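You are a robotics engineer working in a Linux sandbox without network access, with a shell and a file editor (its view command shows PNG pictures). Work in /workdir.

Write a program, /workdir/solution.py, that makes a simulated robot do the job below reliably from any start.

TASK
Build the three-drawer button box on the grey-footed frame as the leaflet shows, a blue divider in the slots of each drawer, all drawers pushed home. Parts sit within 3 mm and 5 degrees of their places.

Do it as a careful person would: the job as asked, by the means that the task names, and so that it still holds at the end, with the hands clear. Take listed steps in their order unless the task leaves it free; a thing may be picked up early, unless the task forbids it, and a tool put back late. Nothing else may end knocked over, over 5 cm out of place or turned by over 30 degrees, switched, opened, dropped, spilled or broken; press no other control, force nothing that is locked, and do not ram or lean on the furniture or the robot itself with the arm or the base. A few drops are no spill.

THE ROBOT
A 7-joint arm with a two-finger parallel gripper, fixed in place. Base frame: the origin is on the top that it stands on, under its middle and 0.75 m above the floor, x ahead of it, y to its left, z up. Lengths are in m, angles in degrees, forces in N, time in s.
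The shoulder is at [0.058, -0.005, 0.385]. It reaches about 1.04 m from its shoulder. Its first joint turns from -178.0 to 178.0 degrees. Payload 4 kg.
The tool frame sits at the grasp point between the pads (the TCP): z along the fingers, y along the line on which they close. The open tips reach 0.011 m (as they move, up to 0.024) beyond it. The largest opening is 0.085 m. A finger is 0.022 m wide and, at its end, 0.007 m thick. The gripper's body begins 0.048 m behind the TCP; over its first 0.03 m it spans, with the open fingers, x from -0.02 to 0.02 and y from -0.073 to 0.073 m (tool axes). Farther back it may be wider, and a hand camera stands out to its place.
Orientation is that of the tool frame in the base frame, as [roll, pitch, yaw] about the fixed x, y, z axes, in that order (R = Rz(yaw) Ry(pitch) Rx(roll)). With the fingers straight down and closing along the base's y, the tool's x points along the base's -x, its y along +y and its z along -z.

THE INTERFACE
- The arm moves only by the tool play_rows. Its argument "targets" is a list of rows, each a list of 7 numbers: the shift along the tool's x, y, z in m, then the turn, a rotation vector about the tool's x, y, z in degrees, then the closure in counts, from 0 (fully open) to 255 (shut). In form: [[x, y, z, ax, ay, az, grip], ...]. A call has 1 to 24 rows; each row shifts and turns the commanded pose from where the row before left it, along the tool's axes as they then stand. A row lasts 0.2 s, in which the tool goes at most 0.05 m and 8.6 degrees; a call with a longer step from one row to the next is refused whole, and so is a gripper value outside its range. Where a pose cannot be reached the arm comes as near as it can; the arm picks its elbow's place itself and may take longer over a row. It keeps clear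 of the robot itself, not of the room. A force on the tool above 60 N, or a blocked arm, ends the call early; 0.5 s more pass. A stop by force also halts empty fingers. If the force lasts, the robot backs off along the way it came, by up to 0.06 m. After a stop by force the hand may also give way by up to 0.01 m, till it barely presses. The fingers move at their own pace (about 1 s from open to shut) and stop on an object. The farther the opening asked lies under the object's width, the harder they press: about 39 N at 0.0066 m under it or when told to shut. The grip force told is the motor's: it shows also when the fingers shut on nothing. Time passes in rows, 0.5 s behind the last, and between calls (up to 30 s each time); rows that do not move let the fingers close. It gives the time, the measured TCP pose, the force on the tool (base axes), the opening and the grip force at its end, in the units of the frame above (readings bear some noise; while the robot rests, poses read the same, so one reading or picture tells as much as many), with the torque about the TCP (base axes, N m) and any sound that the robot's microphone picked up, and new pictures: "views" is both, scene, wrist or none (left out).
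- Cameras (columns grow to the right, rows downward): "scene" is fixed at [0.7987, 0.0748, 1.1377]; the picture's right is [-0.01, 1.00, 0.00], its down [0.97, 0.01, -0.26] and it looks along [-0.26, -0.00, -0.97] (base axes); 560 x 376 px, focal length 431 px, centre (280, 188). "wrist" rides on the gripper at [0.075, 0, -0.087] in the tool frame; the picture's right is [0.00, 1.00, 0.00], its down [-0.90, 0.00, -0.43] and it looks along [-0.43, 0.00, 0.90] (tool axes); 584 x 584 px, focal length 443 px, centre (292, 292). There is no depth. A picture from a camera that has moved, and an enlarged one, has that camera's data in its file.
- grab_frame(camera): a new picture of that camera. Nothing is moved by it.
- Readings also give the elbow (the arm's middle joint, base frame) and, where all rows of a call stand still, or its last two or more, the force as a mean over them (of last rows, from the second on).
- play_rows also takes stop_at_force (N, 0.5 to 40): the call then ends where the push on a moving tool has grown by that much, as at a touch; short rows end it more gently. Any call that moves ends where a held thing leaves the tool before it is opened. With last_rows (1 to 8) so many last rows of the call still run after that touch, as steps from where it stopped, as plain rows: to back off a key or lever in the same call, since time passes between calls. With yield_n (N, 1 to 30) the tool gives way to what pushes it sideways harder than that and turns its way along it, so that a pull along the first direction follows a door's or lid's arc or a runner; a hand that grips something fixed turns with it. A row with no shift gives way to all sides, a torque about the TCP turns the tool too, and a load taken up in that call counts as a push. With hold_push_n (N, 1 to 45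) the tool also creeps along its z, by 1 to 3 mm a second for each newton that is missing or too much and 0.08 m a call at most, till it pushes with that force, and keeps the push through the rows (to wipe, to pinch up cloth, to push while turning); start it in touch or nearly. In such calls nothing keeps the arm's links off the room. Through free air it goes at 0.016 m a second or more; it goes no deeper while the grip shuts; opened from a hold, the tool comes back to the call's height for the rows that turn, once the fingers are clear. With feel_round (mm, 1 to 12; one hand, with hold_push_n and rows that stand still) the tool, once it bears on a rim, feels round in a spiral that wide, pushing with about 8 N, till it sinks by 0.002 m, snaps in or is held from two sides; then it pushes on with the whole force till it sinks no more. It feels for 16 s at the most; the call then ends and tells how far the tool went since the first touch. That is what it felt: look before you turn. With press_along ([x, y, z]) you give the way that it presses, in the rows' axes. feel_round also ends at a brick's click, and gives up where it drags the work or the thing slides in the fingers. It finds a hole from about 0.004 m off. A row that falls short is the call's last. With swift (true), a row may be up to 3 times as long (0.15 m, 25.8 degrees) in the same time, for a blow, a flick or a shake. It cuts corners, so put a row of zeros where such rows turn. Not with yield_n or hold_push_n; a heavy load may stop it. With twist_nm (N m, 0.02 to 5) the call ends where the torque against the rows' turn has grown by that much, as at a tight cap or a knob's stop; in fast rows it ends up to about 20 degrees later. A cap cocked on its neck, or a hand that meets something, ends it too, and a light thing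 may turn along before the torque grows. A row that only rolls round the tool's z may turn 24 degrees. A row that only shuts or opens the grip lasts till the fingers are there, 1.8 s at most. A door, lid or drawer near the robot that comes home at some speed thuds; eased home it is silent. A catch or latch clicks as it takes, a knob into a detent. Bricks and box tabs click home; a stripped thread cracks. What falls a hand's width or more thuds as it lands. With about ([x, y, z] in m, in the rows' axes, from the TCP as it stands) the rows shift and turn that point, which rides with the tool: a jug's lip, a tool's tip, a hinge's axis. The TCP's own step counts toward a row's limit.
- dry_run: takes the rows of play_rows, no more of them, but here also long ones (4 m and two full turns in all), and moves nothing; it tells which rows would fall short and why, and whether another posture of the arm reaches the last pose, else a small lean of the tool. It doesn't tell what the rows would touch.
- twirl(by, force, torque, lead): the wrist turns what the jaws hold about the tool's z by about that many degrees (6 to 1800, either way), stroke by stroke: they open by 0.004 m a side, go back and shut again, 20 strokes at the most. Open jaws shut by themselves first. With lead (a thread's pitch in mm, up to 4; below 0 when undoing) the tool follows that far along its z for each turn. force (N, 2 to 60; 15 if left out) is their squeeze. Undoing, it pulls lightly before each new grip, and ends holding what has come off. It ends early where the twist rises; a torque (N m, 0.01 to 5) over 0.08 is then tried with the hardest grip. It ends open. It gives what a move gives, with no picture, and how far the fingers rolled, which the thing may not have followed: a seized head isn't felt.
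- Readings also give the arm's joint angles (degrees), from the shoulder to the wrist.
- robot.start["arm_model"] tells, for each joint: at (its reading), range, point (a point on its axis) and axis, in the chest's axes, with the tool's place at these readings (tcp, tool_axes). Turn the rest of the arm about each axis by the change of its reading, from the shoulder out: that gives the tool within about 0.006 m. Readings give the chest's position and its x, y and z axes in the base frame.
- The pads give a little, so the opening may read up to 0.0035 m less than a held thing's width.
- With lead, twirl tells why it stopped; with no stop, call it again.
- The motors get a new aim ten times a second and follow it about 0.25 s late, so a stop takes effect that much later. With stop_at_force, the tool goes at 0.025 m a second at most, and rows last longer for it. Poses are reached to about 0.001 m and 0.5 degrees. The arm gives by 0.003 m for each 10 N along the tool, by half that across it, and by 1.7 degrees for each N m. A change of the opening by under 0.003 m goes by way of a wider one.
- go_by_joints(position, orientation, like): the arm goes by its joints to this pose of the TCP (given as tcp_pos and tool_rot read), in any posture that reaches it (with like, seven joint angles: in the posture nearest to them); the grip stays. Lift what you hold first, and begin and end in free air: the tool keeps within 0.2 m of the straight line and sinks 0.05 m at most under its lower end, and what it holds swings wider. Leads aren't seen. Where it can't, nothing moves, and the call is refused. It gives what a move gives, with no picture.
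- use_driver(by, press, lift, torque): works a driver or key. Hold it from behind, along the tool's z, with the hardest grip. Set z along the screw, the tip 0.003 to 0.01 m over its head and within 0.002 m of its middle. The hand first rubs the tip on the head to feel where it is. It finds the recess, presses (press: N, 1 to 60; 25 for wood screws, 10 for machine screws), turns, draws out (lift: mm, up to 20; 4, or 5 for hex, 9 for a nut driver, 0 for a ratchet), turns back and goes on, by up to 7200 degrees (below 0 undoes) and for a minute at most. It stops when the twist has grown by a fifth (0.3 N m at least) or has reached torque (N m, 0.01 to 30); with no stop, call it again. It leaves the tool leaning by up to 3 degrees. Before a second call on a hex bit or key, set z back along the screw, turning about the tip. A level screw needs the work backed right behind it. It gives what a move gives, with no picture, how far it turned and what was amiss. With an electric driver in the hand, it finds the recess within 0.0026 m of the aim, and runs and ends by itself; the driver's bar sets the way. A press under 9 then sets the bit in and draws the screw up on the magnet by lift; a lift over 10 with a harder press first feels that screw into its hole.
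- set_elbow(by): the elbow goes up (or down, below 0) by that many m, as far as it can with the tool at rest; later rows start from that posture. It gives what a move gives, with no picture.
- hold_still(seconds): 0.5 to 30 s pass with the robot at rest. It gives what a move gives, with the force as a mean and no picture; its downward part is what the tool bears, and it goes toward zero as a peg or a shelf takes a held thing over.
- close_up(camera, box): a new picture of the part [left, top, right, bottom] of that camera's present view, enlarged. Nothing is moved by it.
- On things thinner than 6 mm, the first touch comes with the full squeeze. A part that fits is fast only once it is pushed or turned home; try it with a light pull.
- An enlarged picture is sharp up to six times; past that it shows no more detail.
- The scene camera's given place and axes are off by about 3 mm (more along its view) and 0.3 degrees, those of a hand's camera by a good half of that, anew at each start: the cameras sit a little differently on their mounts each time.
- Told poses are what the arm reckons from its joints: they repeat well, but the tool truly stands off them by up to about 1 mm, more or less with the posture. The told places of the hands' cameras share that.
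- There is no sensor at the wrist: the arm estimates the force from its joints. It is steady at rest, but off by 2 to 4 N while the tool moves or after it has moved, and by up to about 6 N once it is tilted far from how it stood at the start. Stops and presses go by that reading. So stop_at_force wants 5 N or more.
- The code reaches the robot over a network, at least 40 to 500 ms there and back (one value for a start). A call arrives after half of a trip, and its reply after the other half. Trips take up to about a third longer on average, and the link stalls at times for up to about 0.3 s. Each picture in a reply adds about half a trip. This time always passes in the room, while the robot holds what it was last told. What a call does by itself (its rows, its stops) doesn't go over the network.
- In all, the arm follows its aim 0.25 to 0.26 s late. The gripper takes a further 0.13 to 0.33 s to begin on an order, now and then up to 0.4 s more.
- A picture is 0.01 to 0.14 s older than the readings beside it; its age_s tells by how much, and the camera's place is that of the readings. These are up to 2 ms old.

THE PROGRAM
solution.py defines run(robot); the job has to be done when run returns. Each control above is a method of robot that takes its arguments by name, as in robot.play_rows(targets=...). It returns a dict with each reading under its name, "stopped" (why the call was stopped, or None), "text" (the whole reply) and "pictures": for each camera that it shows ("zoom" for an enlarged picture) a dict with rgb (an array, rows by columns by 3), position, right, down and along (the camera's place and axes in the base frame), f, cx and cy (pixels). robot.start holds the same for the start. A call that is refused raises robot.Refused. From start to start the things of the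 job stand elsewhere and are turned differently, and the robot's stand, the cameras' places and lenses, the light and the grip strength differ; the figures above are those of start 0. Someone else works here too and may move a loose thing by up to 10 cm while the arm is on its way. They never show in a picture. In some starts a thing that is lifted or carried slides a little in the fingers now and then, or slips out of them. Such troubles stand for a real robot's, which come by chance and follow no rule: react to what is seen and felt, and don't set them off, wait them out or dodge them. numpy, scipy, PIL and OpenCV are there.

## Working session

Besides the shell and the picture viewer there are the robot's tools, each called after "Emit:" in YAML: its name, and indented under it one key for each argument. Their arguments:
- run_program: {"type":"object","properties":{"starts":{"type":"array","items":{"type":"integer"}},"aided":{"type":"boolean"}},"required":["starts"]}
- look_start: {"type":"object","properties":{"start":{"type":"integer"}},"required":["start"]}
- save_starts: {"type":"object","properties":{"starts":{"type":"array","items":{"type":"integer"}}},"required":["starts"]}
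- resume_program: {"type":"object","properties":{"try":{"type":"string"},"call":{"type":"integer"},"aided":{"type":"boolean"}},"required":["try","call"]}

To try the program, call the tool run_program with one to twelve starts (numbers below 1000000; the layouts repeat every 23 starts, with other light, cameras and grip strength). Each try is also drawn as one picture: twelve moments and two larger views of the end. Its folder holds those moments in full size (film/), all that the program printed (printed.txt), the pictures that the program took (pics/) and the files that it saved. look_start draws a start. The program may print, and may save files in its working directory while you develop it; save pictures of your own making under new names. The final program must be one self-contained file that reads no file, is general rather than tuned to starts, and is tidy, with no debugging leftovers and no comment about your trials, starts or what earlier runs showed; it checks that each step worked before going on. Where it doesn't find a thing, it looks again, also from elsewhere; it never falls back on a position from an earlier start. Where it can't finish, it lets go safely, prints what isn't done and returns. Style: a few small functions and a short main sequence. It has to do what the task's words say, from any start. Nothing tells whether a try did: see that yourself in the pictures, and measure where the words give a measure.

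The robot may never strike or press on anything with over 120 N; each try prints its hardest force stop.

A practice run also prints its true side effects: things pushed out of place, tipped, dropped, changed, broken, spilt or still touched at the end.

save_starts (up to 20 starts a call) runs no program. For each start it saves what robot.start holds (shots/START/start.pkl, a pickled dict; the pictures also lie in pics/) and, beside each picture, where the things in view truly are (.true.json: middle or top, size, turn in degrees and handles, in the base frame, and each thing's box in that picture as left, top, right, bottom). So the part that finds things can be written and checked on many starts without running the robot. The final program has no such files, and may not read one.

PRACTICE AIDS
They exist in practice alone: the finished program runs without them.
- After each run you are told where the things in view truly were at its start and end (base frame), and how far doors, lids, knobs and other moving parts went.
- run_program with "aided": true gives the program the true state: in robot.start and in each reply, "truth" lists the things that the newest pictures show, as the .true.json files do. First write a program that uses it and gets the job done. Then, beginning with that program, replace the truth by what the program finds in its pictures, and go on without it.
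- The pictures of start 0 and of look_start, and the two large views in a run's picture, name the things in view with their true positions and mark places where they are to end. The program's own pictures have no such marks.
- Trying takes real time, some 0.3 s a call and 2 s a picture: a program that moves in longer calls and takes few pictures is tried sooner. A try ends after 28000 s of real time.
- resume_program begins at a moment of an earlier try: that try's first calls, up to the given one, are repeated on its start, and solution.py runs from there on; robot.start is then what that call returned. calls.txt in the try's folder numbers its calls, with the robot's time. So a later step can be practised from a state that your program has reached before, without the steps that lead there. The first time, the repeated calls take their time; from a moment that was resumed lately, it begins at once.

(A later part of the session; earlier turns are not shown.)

```bash
cd /workdir && cat src/f_job.py
```

```text
# ---------------------------------------------------------------- looking

class Job:
    """What is known of the table: fixed things, loose parts, the box so far, and the part in the hand."""

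    def __init__(self, robot):
        self.arm, self.loose, self.stack = Arm(robot), [], []
        self.fixed = {kind: Thing(kind, pose()) for kind in ('stand', 'table')}
        self.held = self.grip = self.plan = self.dropped = self.wood = None
        self.rests = []         # where the held part is set down if it doesn't go onto the box
        self.failed = []        # tool poses of grasps that came to nothing
        self.box_seen = False
        self.misses = 0         # how often the present step's part has been tried in its seat

    @property
    def done(self):
        return max(0, len(self.stack) - 1)

    @property
    def top_frame(self):
        return [t for t in self.stack if t.kind in ('base', 'frame')][-1]

    @property
    def known(self):
        return self.loose + self.stack * self.box_seen

    def things(self, *without):
        return [t for t in [*self.fixed.values(), *self.loose, *self.stack] if t not in without]

    def carried_at(self, tool):
        return [hand(tool, max(18, self.arm.width))] + ([] if self.held is None else [self.held.at(tool @ self.grip)])

    def gap_at(self, tool, things):
        return min(carried.gap(things) for carried in self.carried_at(tool))

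    def missing(self):
        needed = collections.Counter(STEPS[self.done:] + [self.done] * (not self.box_seen))
        return needed - collections.Counter(t.kind for t in [*self.loose, self.held] if t)

    def move(self, thing, where):
        """Takes a thing's new pose; a frame of the box takes the whole box along."""
        thing.pose = where
        if thing in self.stack:
            for part, place in zip(self.stack, PLACES):
                part.pose = where @ pose(place - PLACES[self.stack.index(thing)])

    def add(self, thing):
        if thing.kind == self.done:
            self.stack, self.box_seen = self.stack or [Thing('base', thing.pose)], True
            self.move(self.stack[0], thing.pose)
        else:
            self.loose.append(thing)

    def forget(self, thing):
        if thing in self.stack:
            self.box_seen = False
        self.loose = [t for t in self.loose if t is not thing]


def close_up(job, camera, view, spot):
    half = int(min(125 * view.scale(spot), view.size.min() / 2 - 1))
    u, v = np.clip(view.project(spot), half, view.size - half - 1).astype(int).tolist()
    close = job.arm.view(camera, [u - half, v - half, u + half, v + half])
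    close.blockers = view.blockers
    return close


def levelled(thing, height):
    return thing.at(pose((*thing.pose[:2, 3], height), (0, 0, heading(thing.pose[:3, 0]))))


def search_boxes(job, camera, view):
    """Identifies what stands at each likely spot, until no box part is missing."""
    frame, tray, drawer = (Thing(kind, pose()) for kind in ('frame', 'tray', 'drawer'))
    box = Thing(job.done, pose((0, 0, 8)))
    spots = box_spots(view)
    if job.done and not job.box_seen:
        spots = [job.stack[0].middle] + box_spots(view, job.stack[-1].middle[2] * 0.7) + spots
    for spot in spots:
        if set(job.missing()) - {'divider'} and all(norm((t.middle - spot)[:2]) > 60 for t in job.known):
            close = close_up(job, camera, view, spot + (0, 0, 25))
            found = identify(close, spot, [frame, tray, drawer, box], job.known, reach=36)
            if found.kind in ('frame', 0):
                found = identify(close, found.middle, [box if has_foot(close, found) else frame], job.known, reach=12)
            if found.share > GOOD and found.kind in job.missing():
                job.add(levelled(found, 8 * (found.kind == job.done)))


def search_dividers(job, camera, view):
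    """Picks the dividers out of each blue spot; the three standing ones tell where their rack is."""
    for spot in divider_spots(view):
        if 'divider' not in job.missing():
            return
        close = close_up(job, camera, view, spot + (0, 0, 25))
        while 'divider' in job.missing():
            dividers = [t for t in job.known if t.kind == 'divider']
            blue = blue_only(close, dividers)
            found = identify(blue, spot, [Thing('divider', pose((0, 0, 6)))], job.known, reach=66)
            rest = levelled(found, 6)
            if 'rack' in job.fixed:
                fallen = identify_fallen(blue, spot, 'divider', job.known, reach=66)
                if plausible(blue, fallen) and fallen.surplus > found.surplus + 10:
                    found = rest = fallen
            if found.share < 0.5 or found.surplus < 10 or blueness(blue, found) < 0.2:
                break
            job.add(rest)
            if len(dividers) == 2 and 'rack' not in job.fixed and not job.done:
                middle = np.mean([t.middle for t in dividers + [rest]], 0) * (1, 1, 0)
                job.fixed['rack'] = Thing('rack', pose(middle, (0, 0, heading(rest.pose[:3, 0]))))


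def search_dropped(job, camera, view):
    """Looks for a box part at a slant, below where it left the hand."""
    if job.dropped is not None and job.dropped.kind in set(job.missing()) - {'divider'}:
        spot = job.dropped.middle * (1, 1, 0)
        found = identify_fallen(close_up(job, camera, view, spot + (0, 0, 25)), spot, job.dropped.kind, job.known, 66)
        if found.share > GOOD and found.surplus > 40 and plausible(view, found):
            job.add(found)


def room_corner(leaflet, rack, wood):
    """The room's walls, square to the rack: one just behind the leaflet's prop, one just past the table's left end."""
    yaw = heading(leaflet.pose[:3, 0])
    where = pose(leaflet.middle * (1, 1, 0), (0, 0, yaw + wrap(4 * (heading(rack.pose[:3, 0]) - yaw)) / 4))
    end = apply(inv(where), GRID[around(wood, 0, 24) > 0.9])[:, 0].min() - 60
    walls = block((end, 2000), (150, 900), (0, 2000)) + block((-2000, end), (-2000, 900), (0, 2000))
    return Thing('corner', where, walls)


def park(job, turn, lean):
    """Draws the arm in toward its stand, clear of the scene camera's view, with the wrist camera looking out."""
    arm, scene = job.arm, 1000 * np.array(job.arm.robot.start['pictures']['scene']['position'])
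    bearing = np.clip(heading(scene - SHOULDER) + turn, -100, 70)
    goal = pointing(apply(spin(bearing), (360, 0, 450)) + SHOULDER * (1, 1, 0), bearing, lean)
    if arm.tool[2, 3] < 360:
        arm.follow(within_reach(raised(arm.tool, 360 - arm.tool[2, 3])))
    if hand(goal, arm.width).gap(job.fixed.values()) > 30:
        arm.swing(goal)


def survey(job):
    """Looks for everything that is missing, with both cameras and from one place after another."""
    for place in [None] * bool(job.stack) + [(0, 25), (-50, 35), (50, 35), (0, 55), (0, 0)]:
        if place:
            park(job, *place)
        else:
            travel(job, within_reach(raised(job.arm.tool, 140)))
        for camera in ('scene', 'wrist') if place else ('wrist', 'scene'):
            view = job.arm.view(camera)
            view.blockers = job.carried_at(job.arm.tool)
            if camera == 'scene' and place:
                job.wood = table_maps(view, 0)[0]
                leaflet = find_leaflet(view)
                if leaflet.share > GOOD:
                    job.fixed['leaflet'] = leaflet.grown(8)
            for search in (search_boxes, search_dropped, search_dividers):
                search(job, camera, view)
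            if 'leaflet' in job.fixed and 'rack' in job.fixed and 'corner' not in job.fixed:
                job.fixed['corner'] = room_corner(job.fixed['leaflet'], job.fixed['rack'], job.wood)
            if not job.missing() and 'leaflet' in job.fixed:
                return


def look(job):
    """A wrist view, with the held part measured anew in it, since it may slide in the fingers."""
    view, tool, part = job.arm.view('wrist'), job.arm.tool, job.held
    if part is not None:
        if job.arm.width < 1:
            raise Trouble('the hand is empty')
        fit = in_hand(view, part.at(tool @ job.grip), tool, job.things())
        if fit.count and fit.share < 0.4:
            raise Slid(f'the {part.kind} cannot be made out in the fingers')
        part.pose, job.grip = fit.pose, inv(tool) @ fit.pose
        view.blockers.append(fit.grown(1))
    return view


def refresh(job, view, things, reach, slack=RESTING):
    """Measures anew those of the things that the view shows well."""
    for thing in things:
        fit = locate(view, thing, (reach, reach, 0, 0, 0, 2), job.things(thing), slack)
        if fit.share > GOOD and fit.surplus > 25:
            thing.pose = fit.pose


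def refresh_drawer(job, view, drawer):
    """Measures the box's top drawer anew. If it has come out, it counts as a loose part again."""
    home, out = (locate(view, drawer, (1.5, reach, 0, 0, 0, 2), job.things(drawer), KNOWN, drawer.pose)
                 for reach in (1.5, 24))
    if out.share > max(GOOD, home.share + 0.1) and out.error(drawer.pose) > 3 or 0 < max(out.share, home.share) < 0.55:
        drawer.pose = out.pose
        job.loose.append(job.stack.pop())
        raise Trouble('the drawer has come out')
    refresh(job, view, [drawer], 1.5, KNOWN)


def sight(job, thing, tool, doubt=(100, 100, 0)):
    """Goes to look at a thing with the hand turned as at that tool pose, and measures it.
    A drawer of the box is found by way of its frame."""
    travel(job, viewpoint(job, thing, tool), doubt)
    view, outer = look(job), job.top_frame if thing in job.stack else thing
    perched = thing.kind == 'divider' and thing.gap(job.stack) > 5      # it may stand on the rack, or on the table
    fit = locate(view, outer, (16, 16, 12 * perched, 0, 0, 7), job.things(outer))
    if thing in job.loose and (fit.share < 0.85 or not thing.upright):
        fallen = settled(view, locate_fallen(view, fit, job.things(thing)), job.things(thing))
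        fit = fallen if fallen.share > fit.share + 0.1 or not thing.upright else fit
    if fit.share < GOOD or not (fit.upright or plausible(view, fit)):
        job.forget(thing)
        raise Trouble(f'the {thing.kind} is not where it was')
    job.move(outer, fit.pose)
    if thing is not outer:
        refresh_drawer(job, view, thing)
    refresh(job, view, [t for t in job.things(thing, *job.stack) if t.kind in ('frame', 'drawer', 'tray', 'rack')], 10)
    return view


# ---------------------------------------------------------------- handling

DITHERS = [(0, 0, 0), (0, 0, 0), (0.8, 0, 0), (-0.8, 0, 0), (0, -0.8, 0)]     # added to the aim, try by try


def travel(job, goal, doubt=0, down=True):
    """Goes up, across just clear of everything, and down to the goal, or else stays above it."""
    job.arm.glide(clear_height(job, route(job.arm.tool, goal), doubt))
    if down:
        job.arm.follow(goal, goal)


def pinch(job, part, grasp):
    """Closes the fingers on a part; gives the part as it should then be."""
    arm, (*before, tool) = job.arm, approach(part, grasp)
    travel(job, before[0], down=False)
    arm.grip(grasp.opening)
    feel = 4 * (grasp.width > 3)        # beside a flat divider, the fingertips feel for what it lies on
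    if arm.ease(*before, raised(tool, -feel), step=5) > 3 + 1.5 * feel:
        raise Trouble(f'the fingers met something on the way to the {part.kind}')
    if feel:
        arm.follow(raised(arm.tool, 1.2))
    miss = offset(tool, arm.tool) * (1, 0, 1, 0, 1, 0)
    arm.grip(0)
    job.forget(part)
    if not 0.9 * grasp.width - 1.2 < arm.width < grasp.width + 2.5 + (grasp.roll + grasp.dip) / 3:
        raise Trouble(f'the fingers did not close on the {part.kind} as they should')
    return part.at(arm.tool @ inv(grasp.closed @ pose(miss[:3], miss[3:])))


def unwind(job, tool):
    """Takes the twist out of the arm, if it has grown, on the way to high above a tool pose."""
    arm = job.arm
    if abs(arm.joints[2]) > 50 or abs(arm.joints[4]) > 90:
        arm.follow(within_reach(raised(arm.tool, 360 - arm.tool[2, 3])))
        arm.swing(within_reach(raised(tool, 360 - tool[2, 3])))


def fetch(job, plan):
    """Pinches the plan's part, notes how it shows in the fingers, and lifts it off."""
    arm, part, grasp, believed = job.arm, plan.part, plan.grasp, plan.part.pose
    tool = part.pose @ grasp.opened
    job.failed.append(tool)
    unwind(job, tool)
    sight(job, part, raised(tool, 20))
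    if part.error(believed) > 35 or picking_effort(job, part, grasp) == np.inf:
        raise Trouble(f'the {part.kind} lies otherwise than it seemed')
    fit = pinch(job, part, grasp)
    job.failed.pop()
    if part.kind != 'divider':
        view, slack = arm.view('wrist'), FIRM + SLIDING * (0.5 + grasp.roll / 8)
        fit = locate(view, fit, (0, 2, 0, 0, 0, 0), job.things(part), FIRM, arm.tool)
        fit = traced(view, locate(view, fit, (1.5, 0, grasp.roll / 8, 0, 0, 0), (), slack, arm.tool))
    job.held, job.plan, job.grip, part.edges = part, plan, inv(arm.tool) @ fit.pose, fit.edges
    job.rests = [plan.target] * (plan.target.host is None)
    if part.kind != 'divider' and part.upright and part.corners[:, 2].min() < 5:
        job.rests.append(Target(None, part.pose))
        job.wood[norm((GRID - part.middle)[..., :2], axis=2) < 90] = 1
    arm.follow(raised(arm.tool, 20), step=8)


def let_go(job, where):
    part, job.held = job.held, None
    part.pose, part.edges = where, None
    job.arm.release()
    if part in job.stack:
        job.box_seen = True
    else:
        job.loose.append(part)


def resting_place(job):
    """Where the held part can be set down: as planned, where it came from, on a bare spot, or straight below."""
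    part, below = job.held, job.held.at(job.arm.tool @ job.grip)
    start = [Plan(0, part, job.plan.grasp._replace(closed=inv(job.grip)))]
    for targets in [*([rest] for rest in job.rests), rests_for(job, part)]:
        plan = best_transfer(job, start, targets)
        if plan.part is not None:
            return plan.target.seat
    return below.resting(below.middle * (1, 1, 0)).pose


def set_down(job):
    """Lowers the held part until it bears, allowing that it may hang low in the fingers, and lets go."""
    place = resting_place(job)
    travel(job, raised(place, 45) @ inv(job.grip), (0, 0, 45), down=False)
    job.arm.ease(raised(place, -1) @ inv(job.grip), step=4, force=10)
    let_go(job, place)


def way_in(kind, target):
    """Offsets from the seat, in the axes of the host, through which a part goes home.
    A close-fitting part goes in tilted, its low end first and then against its wall, which makes room for the other."""
    out = -target.pull
    if kind == 'drawer':
        return [pose((-2.3, out, 54), (0, 4, 0)), *2 * [pose((-2.3, out, 45.5), (0, 4, 0))],
                *2 * [pose((0.9, out, 45.5), (0, 4, 0))], pose((1.2, out, 39)), pose((0, out, 30)), pose((0, out, 2)),
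                *3 * [pose((0, 0.8, 2))], pose((0, 0.8, -1))]
    if kind == 'divider':
        return [pose((0, -3, 46), (-5, 0, 0)), *2 * [pose((0, -3, 37), (-5, 0, 0))],
                *2 * [pose((0, 0.7, 37), (-5, 0, 0))], pose((0, 1, 32)), pose((0, 0.7, -1))]
    return [pose((0, 0, 13)), pose((0, 0, -1))]


def insert(job, target):
    """Lowers the held part into its seat, sliding a drawer home, and checks that it sits there."""
    arm, part, way = job.arm, job.held, way_in(job.held.kind, target)

    def tool_at(step):
        return target.host.pose @ pose(DITHERS[job.misses % len(DITHERS)]) @ step @ target.seat @ inv(job.grip)

    sight(job, target.host, raised(tool_at(way[0]), -10))
    travel(job, raised(tool_at(way[0]), 4))
    refresh(job, look(job), [target.host], 3, KNOWN)
    arm.settle(tool_at(way[0]))
    arm.ease(*map(tool_at, way[1:]))
    job.misses += 1
    look(job)
    if part.error(goal_of(target)) > 3.5:
        raise Trouble(f'the {part.kind} did not go home')


def in_place(job, part, target):
    """Whether the part that was let go is seen to sit in its place."""
    view = sight(job, part, job.arm.tool, 0)
    if part.kind in ('drawer', 'divider'):
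        refresh(job, view, [target.host], 3, KNOWN)
    free, seated = (polish(view, part.at(p), p, KNOWN, job.things(part)) for p in (part.pose, goal_of(target)))
    if seated.share > free.share - 0.05:    # seen nearly edge-on, a part fits several poses alike
        part.pose = seated.pose
    return part.error(goal_of(target)) < 2.8


def install(job):
    """Puts the held part onto the box, in the handiest way that its grip allows."""
    part, width = job.held, job.plan.grasp.width
    target = min(targets_for(job, part.kind), key=lambda t: placing_effort(job, part, inv(job.grip), width, t))
    insert(job, target)
    let_go(job, part.pose)
    if not any(in_place(job, part, target) for _ in range(2)):
        raise Trouble(f'the {part.kind} is not in its place')
    job.forget(part)
    job.stack.append(part)
    job.misses = 0


def drag(job, part):
    """Draws a lying divider into the open with the shut fingertips."""
    arm, (press, shift) = job.arm, drag_for(job, part)
    travel(job, raised(press, 20), down=False)
    arm.grip(0)
    arm.ease(raised(press, -20), step=5)
    arm.follow(moved(raised(arm.tool, -3), shift), step=15)


def make_way(job, kind):
    """Has the parts that can't be taken looked for anew, and first draws a fallen divider out of its corner."""
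    print(f'No {kind} can be taken as things lie')
    for part in [t for t in job.loose if t.kind == kind]:
        job.forget(part)
        if kind == 'divider' and not part.upright:
            drag(job, part)


def attempt(job, kind):
    """One go at a step of the leaflet: its part is put in, or something is moved to make that possible."""
    if job.missing():
        survey(job)
    if not job.box_seen or 'rack' not in job.fixed:
        raise Trouble('the grey-footed frame or the rack is not to be seen')
    if job.held is None:
        plan = choose_plan(job, kind)
        if plan.part is None:
            return make_way(job, kind)
        fetch(job, plan)
    if job.plan.target.host is not None and job.held.kind == kind:
        install(job)
    else:
        set_down(job)


def recover(job, put_back):
    """Gets the hand clear, and sets a held part down if asked to."""
    arm = job.arm
    if job.held is not None and arm.width < 1:
        job.dropped, job.held = job.held.at(arm.tool @ job.grip), None
    if job.held is None:
        arm.release()
    arm.follow(clear_height(job, [arm.tool])[0], step=10)
    if put_back and job.held is not None:
        set_down(job)


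def build(job):
    """Works through the steps; a part that has slid, or missed its seat three times, is gripped anew."""
    goes, trouble = collections.Counter(), None
    while job.done < len(STEPS) and goes[job.done] < 20:
        goes[job.done] += 1
        try:
            if trouble:
                recover(job, put_back=isinstance(trouble, Slid) or job.misses % 3 == 0 < job.misses)
            trouble = attempt(job, STEPS[job.done])
        except (Trouble, job.arm.robot.Refused) as error:
            print(f'Step {job.done + 1}: {error}')
            trouble = error


def run(robot):
    job = Job(robot)
    build(job)
    with contextlib.suppress(Trouble):
        recover(job, put_back=True)
    with contextlib.suppress(Trouble):
        job.arm.follow(within_reach(raised(job.arm.tool, 100)))
    if job.done < len(STEPS):
        print('Not done:', ', '.join(STEPS[job.done:]))
```

```bash
cd /workdir && cat src/e_plan.py
```

```text
# ---------------------------------------------------------------- planning

# A wall to pinch: the middle of its edge, its direction, shifts along it, fingertip depths, and the side to come from.
Wall = collections.namedtuple('Wall', 'middle along shifts depths side width', defaults=(0, 3))
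# A way to pinch it: the tool's poses in the part's frame before and after the fingers close, and the way out.
Grasp = collections.namedtuple('Grasp', 'cost opened closed up width opening roll dip', defaults=(0, 0))
# A seat in a host, or with no host on the table. A drawer is lowered `pull` short of its seat and then slid home.
Target = collections.namedtuple('Target', 'host seat pull', defaults=(0,))
Plan = collections.namedtuple('Plan', 'cost part grasp target', defaults=(np.inf, None, None, None))

FRAME_WALLS = [Wall((x, y, 50), 90 * (y == 0), (0, 22 if y else 15), (34, 22))
               for x, y in ((58, 0), (-58, 0), (0, 58.5))]
WALLS = {
    'frame': FRAME_WALLS,
    'base': FRAME_WALLS,
    'tray': [Wall((x, y, 26), 90 * (y == 0), (0, 20), (18,)) for x, y in ((58, 0), (-58, 0), (0, 58.5), (0, -58.5))],
    'drawer': [Wall((0, -56.5, 43), 0, (37, 34), (23, 17)), Wall((0, 56.5, 43), 0, (24,), (23,)),
               Wall((53.5, 0, 43), 90, (0, 25), (23,)), Wall((-53.5, 0, 43), 90, (0, 25), (23,))],
    'divider': [Wall((0, 0, 38), 90, (0, 20, 32), (21, 14, 9)),
                *(Wall((side / 60, 0, 19), 90, (0, 15), (5.2,), side, 38) for side in (90, -90))],
}


@functools.cache
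def grasps(kind):
    """Ways to pinch a part. For more reach the hand may lean along the wall, or across it, which tips the part up
    as the fingers close. A lying divider can be taken by its two long edges, or scooped up where it overhangs."""
    found, part = [], Thing(kind, pose())
    for wall in WALLS[kind]:
        shifts, leans = sorted({*wall.shifts, *np.negative(wall.shifts)}), (0, 15, -15, 30, -30, 45, -45)
        for shift, depth, turn, lean in itertools.product(shifts, wall.depths, (0, 180), leans):
            pinch = (pose(wall.middle, (0, 0, wall.along)) @ pose(turn=(wall.side, 0, 0))
                     @ pose((shift, 0, -depth / 2), (0, 0, turn)))
            tool = pointing((0, 0, -depth / 2), 0, lean)
            tool = moved(tool, (-14 * tool[0, 2], 0, 11 * abs(tool[2, 0]) - 24 * tool[2, 2]))
            if hand(pinch @ tool, wall.width + PLAY, wall.width / 2 + 1).grown((2, 0, 2)).gap([part]) < 0.2:
                continue
            cost = abs(lean) / 15 + abs(abs(shift) - wall.shifts[0]) / 20 + (wall.depths[0] - depth) / 4
            cost += 1.5 * (shift * np.cos(np.radians(turn)) > 20)       # the camera would look past its end
            plain = Grasp(cost, pinch @ tool, pinch @ tool, pinch[:3, 2], wall.width, wall.width + PLAY)
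            found.append(plain)
            for roll in (10, -10, 20, -20, 28, -28) * (not wall.side):
                opened = pinch @ pose(turn=(roll, 0, 0)) @ tool
                tips_up = (opened @ inv(plain.closed))[2, 3] > 0 or kind == 'divider'
                if tips_up and hand(opened, plain.opening).gap([part]) > 1.5:
                    found.append(plain._replace(cost=cost + abs(roll) * 0.6, opened=opened, roll=abs(roll)))
            for roll in (45, -45) * (kind == 'divider' and depth == 9):
                opened = pose(turn=(0, roll, 0)) @ raised(plain.closed, -9.5)   # the divider slides out as it tips up
                found.append(plain._replace(cost=cost + 4, opened=opened, opening=35, dip=16))
    return sorted(found, key=lambda grasp: grasp.cost)


def approach(part, grasp):
    """Tool poses that lead to a grasp. To scoop, one finger goes in under the overhanging edge and lifts it."""
    tool, up = part.pose @ grasp.opened, part.pose[:3, :3] @ grasp.up
    low = raised(tool, -grasp.dip)
    return [*2 * [moved(low, 18 * up)], low, low, tool] if grasp.dip else [moved(tool, 30 * up), tool]


def effort(tool, opening, things):
    """How awkward it is to come down to a tool pose among those things; infinite where it can't be done."""
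    cost = strain(tool) + strain(raised(tool, 60)) if tool[2, 2] < -0.6 else np.inf
    if cost == np.inf:
        return cost
    gap = min(hand(raised(tool, height), opening, 1.5).gap(things) for height in (0, 60, 130))
    return cost + 10 / gap if gap > 2 else np.inf


def picking_effort(job, part, grasp):
    """How awkward it is to take a part by a grasp; more so where much the same has failed before."""
    *before, tool = approach(part, grasp)
    things = job.things(part)
    if grasp.dip and (abs(part.pose[2, 0]) < 0.99 or any(hand(t, grasp.opening).gap(things) < -1 for t in before[1:3])):
        return np.inf
    return effort(tool, grasp.opening, things) + 3 * sum(norm((tool - t) / (0.3, 0.3, 0.3, 30)) < 1 for t in job.failed)


def goal_of(target):
    return target.seat if target.host is None else target.host.pose @ target.seat


def entry_of(target):
    return goal_of(target) @ pose((0, -target.pull, 0))


def placing_effort(job, part, tool, width, target):
    """Effort of putting a part on a target, with the tool at that pose in the part's frame."""
    ends = [entry_of(target), goal_of(target)] if target.pull else [goal_of(target)]
    cost = max(effort(end @ tool, width + PLAY, job.things(part)) for end in ends)
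    cost += (30 - target.pull) / 10 * (target.pull > 0)
    others = job.things(part, *job.stack * (target.host is not None))
    return cost if cost < np.inf and part.at(entry_of(target)).gap(others) > 2.5 else np.inf


def targets_for(job, kind):
    """The ways in which a part of that kind can go onto the box."""
    host = job.stack[-1] if kind == 'divider' else job.top_frame
    turns = (0, 180) if kind in ('divider', 'tray') else (0,)
    pulls = (30, 15, 4) if kind == 'drawer' else (0,)
    return [Target(host, pose(SEATS[kind], (0, 0, turn)), pull) for turn in turns for pull in pulls]


def picks(job, part):
    """The grasps by which a part can be taken as it lies, each with its cost."""
    for grasp in grasps(part.kind):
        cost = grasp.cost + picking_effort(job, part, grasp)
        if cost < np.inf:
            yield Plan(cost, part, grasp)


def best_transfer(job, starts, targets):
    """The cheapest plan that goes on from one of the picks, given by rising grasp cost, to one of the targets."""
    best = Plan()
    for cost, part, grasp, _ in starts:
        if grasp.cost > best.cost:
            break
        for target in targets if cost < best.cost else ():
            plan = Plan(cost + placing_effort(job, part, grasp.closed, grasp.width, target), part, grasp, target)
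            best = cheapest([best, plan])
    return best


def cheapest(plans):
    return min([Plan(), *plans], key=lambda plan: plan.cost)


@contextlib.contextmanager
def supposing(part, where):
    here, part.pose = part.pose, where
    yield
    part.pose = here


def direct_plan(job, kind):
    """A plan that takes a part straight to the box. A scooped part sits too vaguely in the fingers for that."""
    return cheapest(best_transfer(job, (p for p in picks(job, part) if not p.grasp.dip), targets_for(job, kind))
                    for part in job.loose if part.kind == kind)


def overhang_plan(job, kind):
    """A plan that lays a fallen divider on the rack with its top edge overhanging, where it can be scooped up."""
    seats = [job.fixed['rack'].pose @ spin(yaw) @ pose((side - 25, 0, 24), (0, 90, 0)) @ spin(turn)
             for yaw, side in zip((0, 90, 180, 270), (58, 40, 58, 40)) for turn in (0, 180)]
    plans = []
    for part, seat in itertools.product([t for t in job.loose if t.kind == kind == 'divider'], seats):
        plan = best_transfer(job, picks(job, part), [Target(None, seat)])
        with supposing(part, raised(seat, -4.5)):
            plans.append(plan._replace(cost=plan.cost + cheapest(p for p in picks(job, part) if p.grasp.dip).cost))
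    return cheapest(plans)


def free_spots(job, part):
    """A few spots of bare table, apart from each other, with room for the part; the handiest first."""
    cells = GRID[::2, ::2][around(job.wood, 0, 88)[::2, ::2] > 0.95]
    awkward = abs(norm((cells - SHOULDER)[:, :2], axis=1) - 480)
    awkward += sum(norm(cells - thing.middle, axis=1) for thing in (job.stack[0], part)) / 3
    things, spots = job.things(part, job.fixed['table']), []
    room = 40 if part.kind == 'divider' else 12
    for spot in cells[np.argsort(awkward)]:
        if len(spots) < 5 and all(norm(spot - other) > 70 for other in spots):
            if all(part.at(spin(yaw)).resting(spot).gap(things) > room for yaw in (0, 45, 90, 135)):
                spots.append(spot)
    return spots


def rests_for(job, part):
    """Targets that stand a part on bare table."""
    return [Target(None, part.at(spin(yaw)).resting(spot).pose)
            for spot in free_spots(job, part) for yaw in range(0, 360, 45)]


def detour_plan(job, kind):
    """A plan that sets down the part itself, a neighbour or the bare base elsewhere, so that the step can be done."""
    def cost_with(part, where):
        with supposing(part, where):
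            return direct_plan(job, kind).cost

    movable = sorted((t for t in job.loose if t.kind != 'divider'), key=lambda t: norm(t.middle - job.stack[0].middle))
    in_the_way = [t for t in movable if cost_with(t, raised(t.pose, 2000)) < np.inf]
    for part in in_the_way + [t for t in job.loose if t.kind == kind] + job.stack * (job.done == 0):
        starts, plans = list(picks(job, part)), []
        for target in rests_for(job, part) * bool(starts):
            plan = best_transfer(job, starts, [target])
            if plan.part is not None and sum(p.cost < np.inf for p in plans) < 6:
                plans.append(plan._replace(cost=plan.cost + cost_with(part, target.seat)))
        if cheapest(plans).part is not None:
            return cheapest(plans)
    return Plan()


def choose_plan(job, kind):
    """The most direct plan there is for a step."""
    plans = (planner(job, kind) for planner in (direct_plan, detour_plan, overhang_plan))
    return next((plan for plan in plans if plan.part is not None), Plan())


def drag_for(job, part):
    """Where shut fingertips press on a lying divider, and a shift to where its edges can be pinched."""
    things, bare = job.things(part), GRID[around(job.wood, 0, 56) > 0.9]

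    def shift_cost(shift):
        end = (part.middle + shift) * (1, 1, 0)
        gap = min(part.at(moved(raised(part.pose, 4), shift * k / 6)).gap(things) for k in range(1, 7))
        pinches = [pointing(end + (0, 0, 18), heading(part.pose[:3, 1]) + turn) for turn in (0, 180)]
        free = gap > 0 and norm(bare - end, axis=1).min() < CELL
        return min(effort(tool, 38 + PLAY, things) for tool in pinches) + norm(shift) / 40 if free else np.inf

    def press_cost(tool):
        return max(effort(moved(raised(tool, 4), shift * k / 2), 3, things) for k in range(3))

    shift = min((apply(spin(yaw), (way, 0, 0)) for yaw in range(0, 360, 30) for way in (40, 80, 130, 200)),
                key=shift_cost)
    press = min((pointing(apply(part.pose, (0, y, 19)), yaw, lean) @ pose((11 * np.sign(lean), 0, -25.5))
                 for y in (0, 35, -35) for lean in (0, 20, -20, 40, -40) for yaw in range(0, 360, 45)), key=press_cost)
    if shift_cost(shift) + press_cost(press) == np.inf:
        raise Trouble('the divider is out of reach')
    return press, shift


def clear_height(job, path, doubt=0):
    """The path, lifted where the hand or its load would otherwise pass close to something.
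    What can be moved counts as larger by the doubt; the room's walls have their margin built in."""
    things = [t.grown(-20 * (t.kind == 'corner') if t in job.fixed.values() else doubt) for t in job.things(job.held)]
    margin = 12 if job.held is None else 20
    for floor in range(int(min(p[2, 3] for p in path)), 520, 12):
        lifted = [within_reach(raised(p, max(0, floor - p[2, 3]))) for p in path]
        if all(job.gap_at(p, things) > margin for p in lifted):
            return lifted
    raise Trouble('no free way')


def viewpoint(job, thing, tool):
    """A pose a little above the tool pose, and turned like it, that gives a good view of the thing."""
    def cost(where):
        camera = Camera(job.arm.lens, where @ MOUNT, job.carried_at(where))
        _, normals, motion = camera.sight(thing, pose(thing.middle), job.things(thing, job.held), 2)
        rate = np.einsum('ni,nij->nj', normals, motion)
        spread = np.sqrt(np.trace(inv(rate.T @ rate + np.diag(RESTING ** -2))))
        cut_off = np.mean(abs(camera.project(thing.grown(8).corners) - camera.centre).max(1) > camera.centre.min())
        return 3 * spread + 60 / (len(rate) + 1) + 3 * cut_off + norm(where[:3, 3] - tool[:3, 3]) / 150

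    level = spin(facing_of(tool))
    spots = [within_reach(moved(tool, apply(level, shift))) for shift in
             itertools.product((-90, -45, 0, 45), (-100, -50, 0, 50, 100), (35, 65, 100, 150))]
    things = job.things(job.held)
    free = [s for s in spots if posture(s)[5] < 108
            and min(job.gap_at(s, things), job.gap_at(s, [thing.grown((60, 60, 0))])) > 15]
    return min(free, key=cost, default=within_reach(raised(tool, 200)))
```

```bash
cd /workdir && cat src/a_geo.py src/d_arm.py
```

```text
"""Builds the three-drawer button box. Lengths are in mm, angles in degrees, poses are 4x4 matrices."""
import collections
import contextlib
import copy
import functools
import itertools

import cv2
import numpy as np
from numpy.linalg import inv, norm
from scipy.optimize import least_squares
from scipy.spatial.transform import Rotation


class Trouble(Exception):
    """A step did not go as planned."""


class Slid(Trouble):
    """The part has moved too far in the fingers to be put in its place."""


# ---------------------------------------------------------------- geometry

def pose(position=(0, 0, 0), turn=(0, 0, 0)):
    """The pose with that position and rotation vector."""
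    matrix = np.eye(4)
    matrix[:3, :3] = Rotation.from_rotvec(np.array(turn, float), degrees=True).as_matrix()
    matrix[:3, 3] = position
    return matrix


def spin(yaw):
    return pose(turn=(0, 0, yaw))


def moved(matrix, shift):
    result = matrix.copy()
    result[:3, 3] += shift
    return result


def raised(matrix, height):
    return moved(matrix, (0, 0, height))


def apply(matrix, points):
    return np.asarray(points) @ matrix[:3, :3].T + matrix[:3, 3]


def offset(start, end):
    """Shift and rotation vector from one pose to another, in the axes of the first."""
    step = inv(start) @ end
    return np.r_[step[:3, 3], Rotation.from_matrix(step[:3, :3]).as_rotvec(degrees=True)]


def heading(vector):
    return np.degrees(np.arctan2(vector[1], vector[0]))


def wrap(angle):
    return (angle + 180) % 360 - 180


def block(x, y, z, mirror=''):
    """Boxes as [low corner, high corner]: the given one and its mirror images along the named axes."""
    signs = itertools.product(*[(1, -1) if axis in mirror else (1,) for axis in 'xyz'])
    return [np.sort(np.array([x, y, z], float).T * sign, axis=0) for sign in signs]


def carcass(height):
    return (block((56, 70), (46, 60), (0, height), 'xy') + block((56, 60), (-46, 46), (0, height), 'x')
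            + block((-56, 56), (57, 60), (0, height)) + block((-56, 56), (-60, 57), (0, 4)))


# Each shape has its origin in the middle of its underside and its front toward -y.
SHAPES = {
    'frame': carcass(50),
    'base': carcass(50) + block((-74, 74), (-60, 64), (-8, 0)),
    'tray': carcass(26) + block((-56, 56), (-60, -57), (4, 26)),
    'drawer': (block((52, 55), (-58, 58), (0, 43), 'x') + block((-52, 52), (55, 58), (0, 43), 'y')
               + block((-52, 52), (-55, 55), (0, 3)) + block((1.9, 4.7), (49, 55), (3, 31), 'xy')
               + block((-22, 22), (-73, -58), (28.5, 31.5)) + block((-22, 22), (-76, -73), (17, 31.5))),
    'divider': block((-1.5, 1.5), (-54.3, 54.3), (3, 38)) + block((-1.5, 1.5), (-51.3, 51.3), (0, 3)),
    'rack': (block((-58, 58), (-40, 40), (0, 6)) + block((2, 38), (-40, 40), (6, 18), 'x')
             + block((42, 58), (-40, 40), (6, 18), 'x')),
    'pads': block((-11, 11), (42.6, 49.7), (-26, 11), 'y'),       # of the open gripper, in the tool frame
    'leaflet': block((-210, 210), (0, 1), (0, 305)),
    'table': block((-2000, 2000), (-2000, 2000), (-50, -6)),
    'stand': block((-95, 125), (-130, 227), (0, 105)) + block((-105, -5), (122, 222), (0, 1200)),
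}
PEGS = block((60, 66), (50, 56), (50, 58), 'xy')

# The leaflet's steps, and each part's place in the frame or drawer that takes it.
STEPS = ['drawer', 'divider', 'frame', 'drawer', 'divider', 'frame', 'drawer', 'divider', 'tray']
SEATS = {'drawer': (0, -1, 4), 'divider': (0, 0, 3), 'frame': (0, 0, 50), 'tray': (0, 0, 50)}

# Each part's place in the box, and as SHAPES[n] the box as a whole after n steps.
PLACES = [np.zeros(3)] + [np.add(SEATS[kind], (0, 0, n // 3 * 50)) + np.multiply(SEATS['drawer'], kind == 'divider')
                          for n, kind in enumerate(STEPS)]
SHAPES.update({n: [box + place for kind, place in zip(['base', *STEPS[:n]], PLACES) for box in SHAPES[kind]]
               for n in range(len(PLACES))})


@functools.cache
def edge_points(kind):
    """Points on the edges of a shape, and the direction of the edge at each."""
    boxes, spacing = np.array(SHAPES[kind]), {'pads': 1.5, 'divider': 2, 'leaflet': 8}.get(kind, 4)
    points, axes = [], []
    for corners, axis in itertools.product(boxes, range(3)):
        length = corners[1, axis] - corners[0, axis]
        count = int(length // spacing) or int(length > 2.5)
        for u, v, k in itertools.product((0, 1), (0, 1), range(count)):
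            points.append(corners[0] + np.roll([(k + 0.5) / count, u, v], axis) * (corners[1] - corners[0]))
            axes.append(axis)
    points, axes, unit = np.array(points), np.array(axes), np.eye(3)
    filled = 0
    for u, v in itertools.product((0.1, -0.1), repeat=2):
        probe = (points + u * unit[(axes + 1) % 3] + v * unit[(axes + 2) % 3])[:, None]
        filled = filled + ((probe > boxes[:, 0]) & (probe < boxes[:, 1])).all(2).any(1)
    return points[filled % 2 == 1], unit[axes[filled % 2 == 1]]


class Thing:
    """A union of boxes at a pose; it may bring edge points of its own."""

    def __init__(self, kind, where, boxes=None, edges=None):
        self.kind, self.pose, self.edges = kind, where, edges
        self.boxes = np.array(SHAPES[kind] + PEGS * (kind in ('frame', 'base')) if boxes is None else boxes)

    def at(self, where):
        return Thing(self.kind, where, self.boxes, self.edges)

    def grown(self, margin):
        return Thing(self.kind, self.pose, self.boxes + np.array([[-1], [1]]) * margin)

    @property
    def corners(self):
        return apply(self.pose, list(itertools.product(*zip(self.boxes.min((0, 1)), self.boxes.max((0, 1))))))

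    @property
    def middle(self):
        return self.corners.mean(0)

    @property
    def upright(self):
        return self.pose[2, 2] > 0.999

    def turned(self, turn):
        """The thing turned about its middle, by a rotation vector in its own axes."""
        other = self.at(self.pose @ pose(turn=turn))
        return other.at(moved(other.pose, self.middle - other.middle))

    def resting(self, spot):
        """The thing with its middle over the spot and its lowest corner at the spot's height."""
        return self.at(moved(self.pose, np.subtract(spot, (*self.middle[:2], self.corners[:, 2].min()))))

    def error(self, where):
        """How far its worst corner is from where it would be at that pose."""
        return norm(self.corners - self.at(where).corners, axis=1).max()

    def hides(self, points, eye):
        """Which of the points it hides from the eye."""
        local = inv(self.pose)
        start = apply(local, points)[:, None]
        ray = apply(local, eye) - start + 1e-9
        low, high = (self.boxes[:, 0] + 0.1 - start) / ray, (self.boxes[:, 1] - 0.1 - start) / ray
        enter, leave = np.minimum(low, high).max(2), np.maximum(low, high).min(2)
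        return ((enter < leave) & (leave > 0) & (leave < 1)).any(1)

    def gap(self, others):
        """Least clearance to the other things, by separating axes; below 0 where they overlap."""
        least, mine = np.inf, self.pose[:3, :3].T
        for other in others:
            theirs = other.pose[:3, :3].T
            axes = np.vstack([mine, theirs, np.cross(mine[:, None], theirs).reshape(9, 3)])
            size = norm(axes, axis=1, keepdims=True)
            axes = (axes / (size + 1e-9))[size[:, 0] > 0.02]
            (a, span_a), (b, span_b) = self.shadows(axes), other.shadows(axes)
            least = min(least, (abs(a[:, None] - b) - span_a[:, None] - span_b).max(2).min())
        return least

    def shadows(self, axes):
        """Middle and half length of each box along each of the axes."""
        low, high = self.boxes[:, 0], self.boxes[:, 1]
        return apply(self.pose, (low + high) / 2) @ axes.T, (high - low) / 2 @ abs(axes @ self.pose[:3, :3]).T


# ---------------------------------------------------------------- the arm

SHOULDER = np.array([58, -5, 385.0])
UPPER_ARM, FOREARM, WRIST = 420.8, 314.4, 309.5
MOUNT = pose((75, 0, -87), (0, -25.49, 0)) @ spin(90)       # the wrist camera in the tool frame
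PLAY = 15                                                   # how much wider than a part the fingers open
STILL = np.zeros(6)


def pointing(position, direction, lean=0):
    """Fingers down, the camera side facing that direction, and the fingertips leaning toward it."""
    return pose(position, (0, 0, direction)) @ pose(turn=(180, 0, 0)) @ pose(turn=(0, lean, 0))


def hand(tool, width=18, inner=None):
    """The gripper, its camera and the wrist at that tool pose and opening."""
    half = width / 2
    inner = half if inner is None else inner
    return Thing('hand', tool, block((-11, 11), (inner, half + 15), (-16, min(24, 27.6 - width / 5)), 'y')
                 + block((-20, 20), (inner, half + 34), (-38, -16), 'y')
                 + block((-20, 20), (inner, max(64, half + 34)), (-56, -38), 'y')
                 + block((-20, 20), (-64, 64), (-95, -56)) + block((-56, 40), (-45, 45), (-360, -90))
                 + block((40, 102), (-45, 45), (-170, -90)) + block((40, 102), (-22, 22), (-170, -78)))


def wrist_of(tool):
    """From the shoulder to the middle of the wrist."""
    return apply(tool, (0, 0, -WRIST)) - SHOULDER


def facing_of(tool):
    return heading(tool[:3, 1]) + 90


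def posture(tool):
    """Roughly the joint angles that reach a tool pose with the elbow up."""
    wrist = wrist_of(tool)
    span, bearing = np.clip(norm(wrist), 200, 730), heading(wrist)
    elbow = np.arccos((span ** 2 - UPPER_ARM ** 2 - FOREARM ** 2) / (2 * UPPER_ARM * FOREARM))
    shoulder = np.arccos(wrist[2] / norm(wrist)) - np.arcsin(FOREARM * np.sin(elbow) / span)
    fingers = (spin(-bearing) @ tool)[:3, 2]
    bend = wrap(np.degrees(np.arctan2(fingers[0], fingers[2]) - shoulder - elbow))
    return np.array([bearing, np.degrees(shoulder), 0, np.degrees(elbow), 0, bend, wrap(facing_of(tool) - bearing)])


def strain(tool):
    """How near a tool pose is to the arm's limits; infinite where it is beyond them."""
    span, joints, lean = norm(wrist_of(tool)), posture(tool), np.degrees(np.arccos(min(1, -tool[2, 2])))
    room = np.array([(span - 262) / 60, (724 - span) / 50, (105 - abs(joints[5])) / 20,
                     (158 - lean / 2 - abs(joints[6])) / 35])
    return np.inf if room.min() < 0 else 2 * (np.clip(1 - room, 0, 1) ** 2).sum()


def within_reach(tool):
    """The tool pose, moved toward or away from the shoulder as far as the arm needs."""
    wrist = wrist_of(tool)
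    radius = np.sqrt(max(np.clip(norm(wrist), 262, 724) ** 2 - wrist[2] ** 2, 0))
    return moved(tool, (*(wrist[:2] * (radius / norm(wrist[:2]) - 1)), 0))


def route(start, end):
    """Tool poses along a straight line, turning the way round that the last joint allows."""
    first, last = posture(start), posture(end)
    turn = last[6] - first[6] + wrap(last[0] - first[0])
    tilt = offset(spin(turn) @ start, end)[3:]
    shift = end[:3, 3] - start[:3, 3]
    count = int(max(norm(shift) / 36, np.hypot(turn, norm(tilt)) / 7.5)) + 1
    return [pose(start[:3, 3] + s * shift, (0, 0, s * turn)) @ moved(start, -start[:3, 3]) @ pose(turn=s * tilt)
            for s in np.arange(count + 1) / count]


class Arm:
    """The robot's controls, with its newest readings."""

    def __init__(self, robot):
        self.robot, self.closure, self.lens = robot, 0, robot.start['pictures']['wrist']
        self.note(robot.start)
        self.levels = {camera: View(picture, pose()).levels for camera, picture in robot.start['pictures'].items()}
        pads = locate(View(self.lens, MOUNT), Thing('pads', pose()), (7, 7, 9, 0, 0, 0), slack=np.repeat([5, 1e-3], 3))
        self.mount = inv(pads.pose) @ MOUNT     # where the camera truly sits, by how it sees the open fingers

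    def note(self, reply):
        self.tool = pose(1000 * np.array(reply['tcp_pos']))
        self.tool[:3, :3] = Rotation.from_euler('xyz', reply['tool_rot'], degrees=True).as_matrix()
        self.width, self.joints = 1000 * reply['gripper_width'], np.array(reply['joint angles'])
        self.elbow = 1000 * np.array(reply['elbow'])
        return reply

    def play(self, rows, **options):
        """Runs rows of shift and turn; gives the last reply, whose 'stopped' tells of an early end."""
        for first in range(0, len(rows), 24):
            targets = [[*map(float, row / [1000, 1000, 1000, 1, 1, 1]), self.closure] for row in rows[first:first + 24]]
            reply = self.note(self.robot.play_rows(targets=targets, **options))
            if reply['stopped']:
                break
        return reply

    def rows(self, poses, step):
        """Rows through the poses; a pose given twice makes a pause."""
        rows = []
        for start, end in zip([self.tool, *poses], poses):
            way = offset(start, end)
            count = int(max(norm(way[:3]) / step, norm(way[3:]) / min(8, step))) + 1
            stops = [start @ pose(way[:3] * k / count, way[3:] * k / count) for k in range(count + 1)]
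            rows += [offset(a, b) for a, b in zip(stops, stops[1:])]
        return rows

    def follow(self, *poses, step=45):
        stopped = self.play(self.rows(poses, step) + [STILL])['stopped']
        if stopped or norm(offset(self.tool, poses[-1])[:3]) > 25:
            raise Trouble(stopped or 'the arm did not get there')

    def glide(self, path):
        """Follows a long path in stages. The elbow swings out to the side as the hand turns, and is raised again."""
        stage = [path[0]]
        for count, where in enumerate(path, 1):
            stage.append(where)
            if abs(posture(where)[6] - posture(stage[0])[6]) > 40 or count == len(path):
                self.follow(*stage)
                stage = [where]
                if abs(apply(spin(-heading(wrist_of(self.tool))), self.elbow - SHOULDER)[1]) > 75:
                    self.note(self.robot.set_elbow(by=0.3))

    def settle(self, goal):
        """Takes out what is left of the way to a near goal."""
        for _ in range(3):
            if abs(offset(self.tool, goal) / [2, 2, 3, 1, 1, 1]).max() > 0.12:
                self.follow(goal, goal)

    def ease(self, *poses, step=2.5, force=8):
        """Moves gently through the poses and stops at a touch; gives how far short it ended."""
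        width = self.width
        self.play(self.rows(poses, step) + [STILL], stop_at_force=force)
        if self.width < 1 < width:
            raise Trouble('the part has slipped out')
        return norm(offset(self.tool, poses[-1])[:3])

    def grip(self, width):
        closure = int(np.clip(255 - 3 * width, 0, 255))
        if closure != self.closure:
            self.closure = closure
            self.play([STILL])

    def release(self):
        if self.closure == 255:
            self.grip(max(self.width, 3) + PLAY)

    def swing(self, goal):
        """Goes by the joints, high in free air, and ends with the elbow up and the wrist unwound."""
        try:
            self.note(self.robot.go_by_joints(
                position=(goal[:3, 3] / 1000).tolist(), like=posture(goal).tolist(),
                orientation=Rotation.from_matrix(goal[:3, :3]).as_euler('xyz', degrees=True).tolist()))
        except self.robot.Refused:
            self.glide([within_reach(where) for where in route(self.tool, goal)])

    def view(self, camera, box=None):
        """A new picture, or an enlarged part of one."""
        if box is None:
            picture = self.play([STILL], views=camera)['pictures'][camera]
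        else:
            picture = self.robot.close_up(camera=camera, box=box)['pictures']['zoom']
        where = self.tool @ self.mount
        if camera == 'scene':
            where = pose(1000 * np.asarray(picture['position']))
            axes = np.array([picture['right'], picture['down'], picture['along']])
            where[:3, :3] = Rotation.from_matrix(axes.T).as_matrix()
        return View(picture, where, [hand(self.tool, self.width)], self.levels[camera])
```

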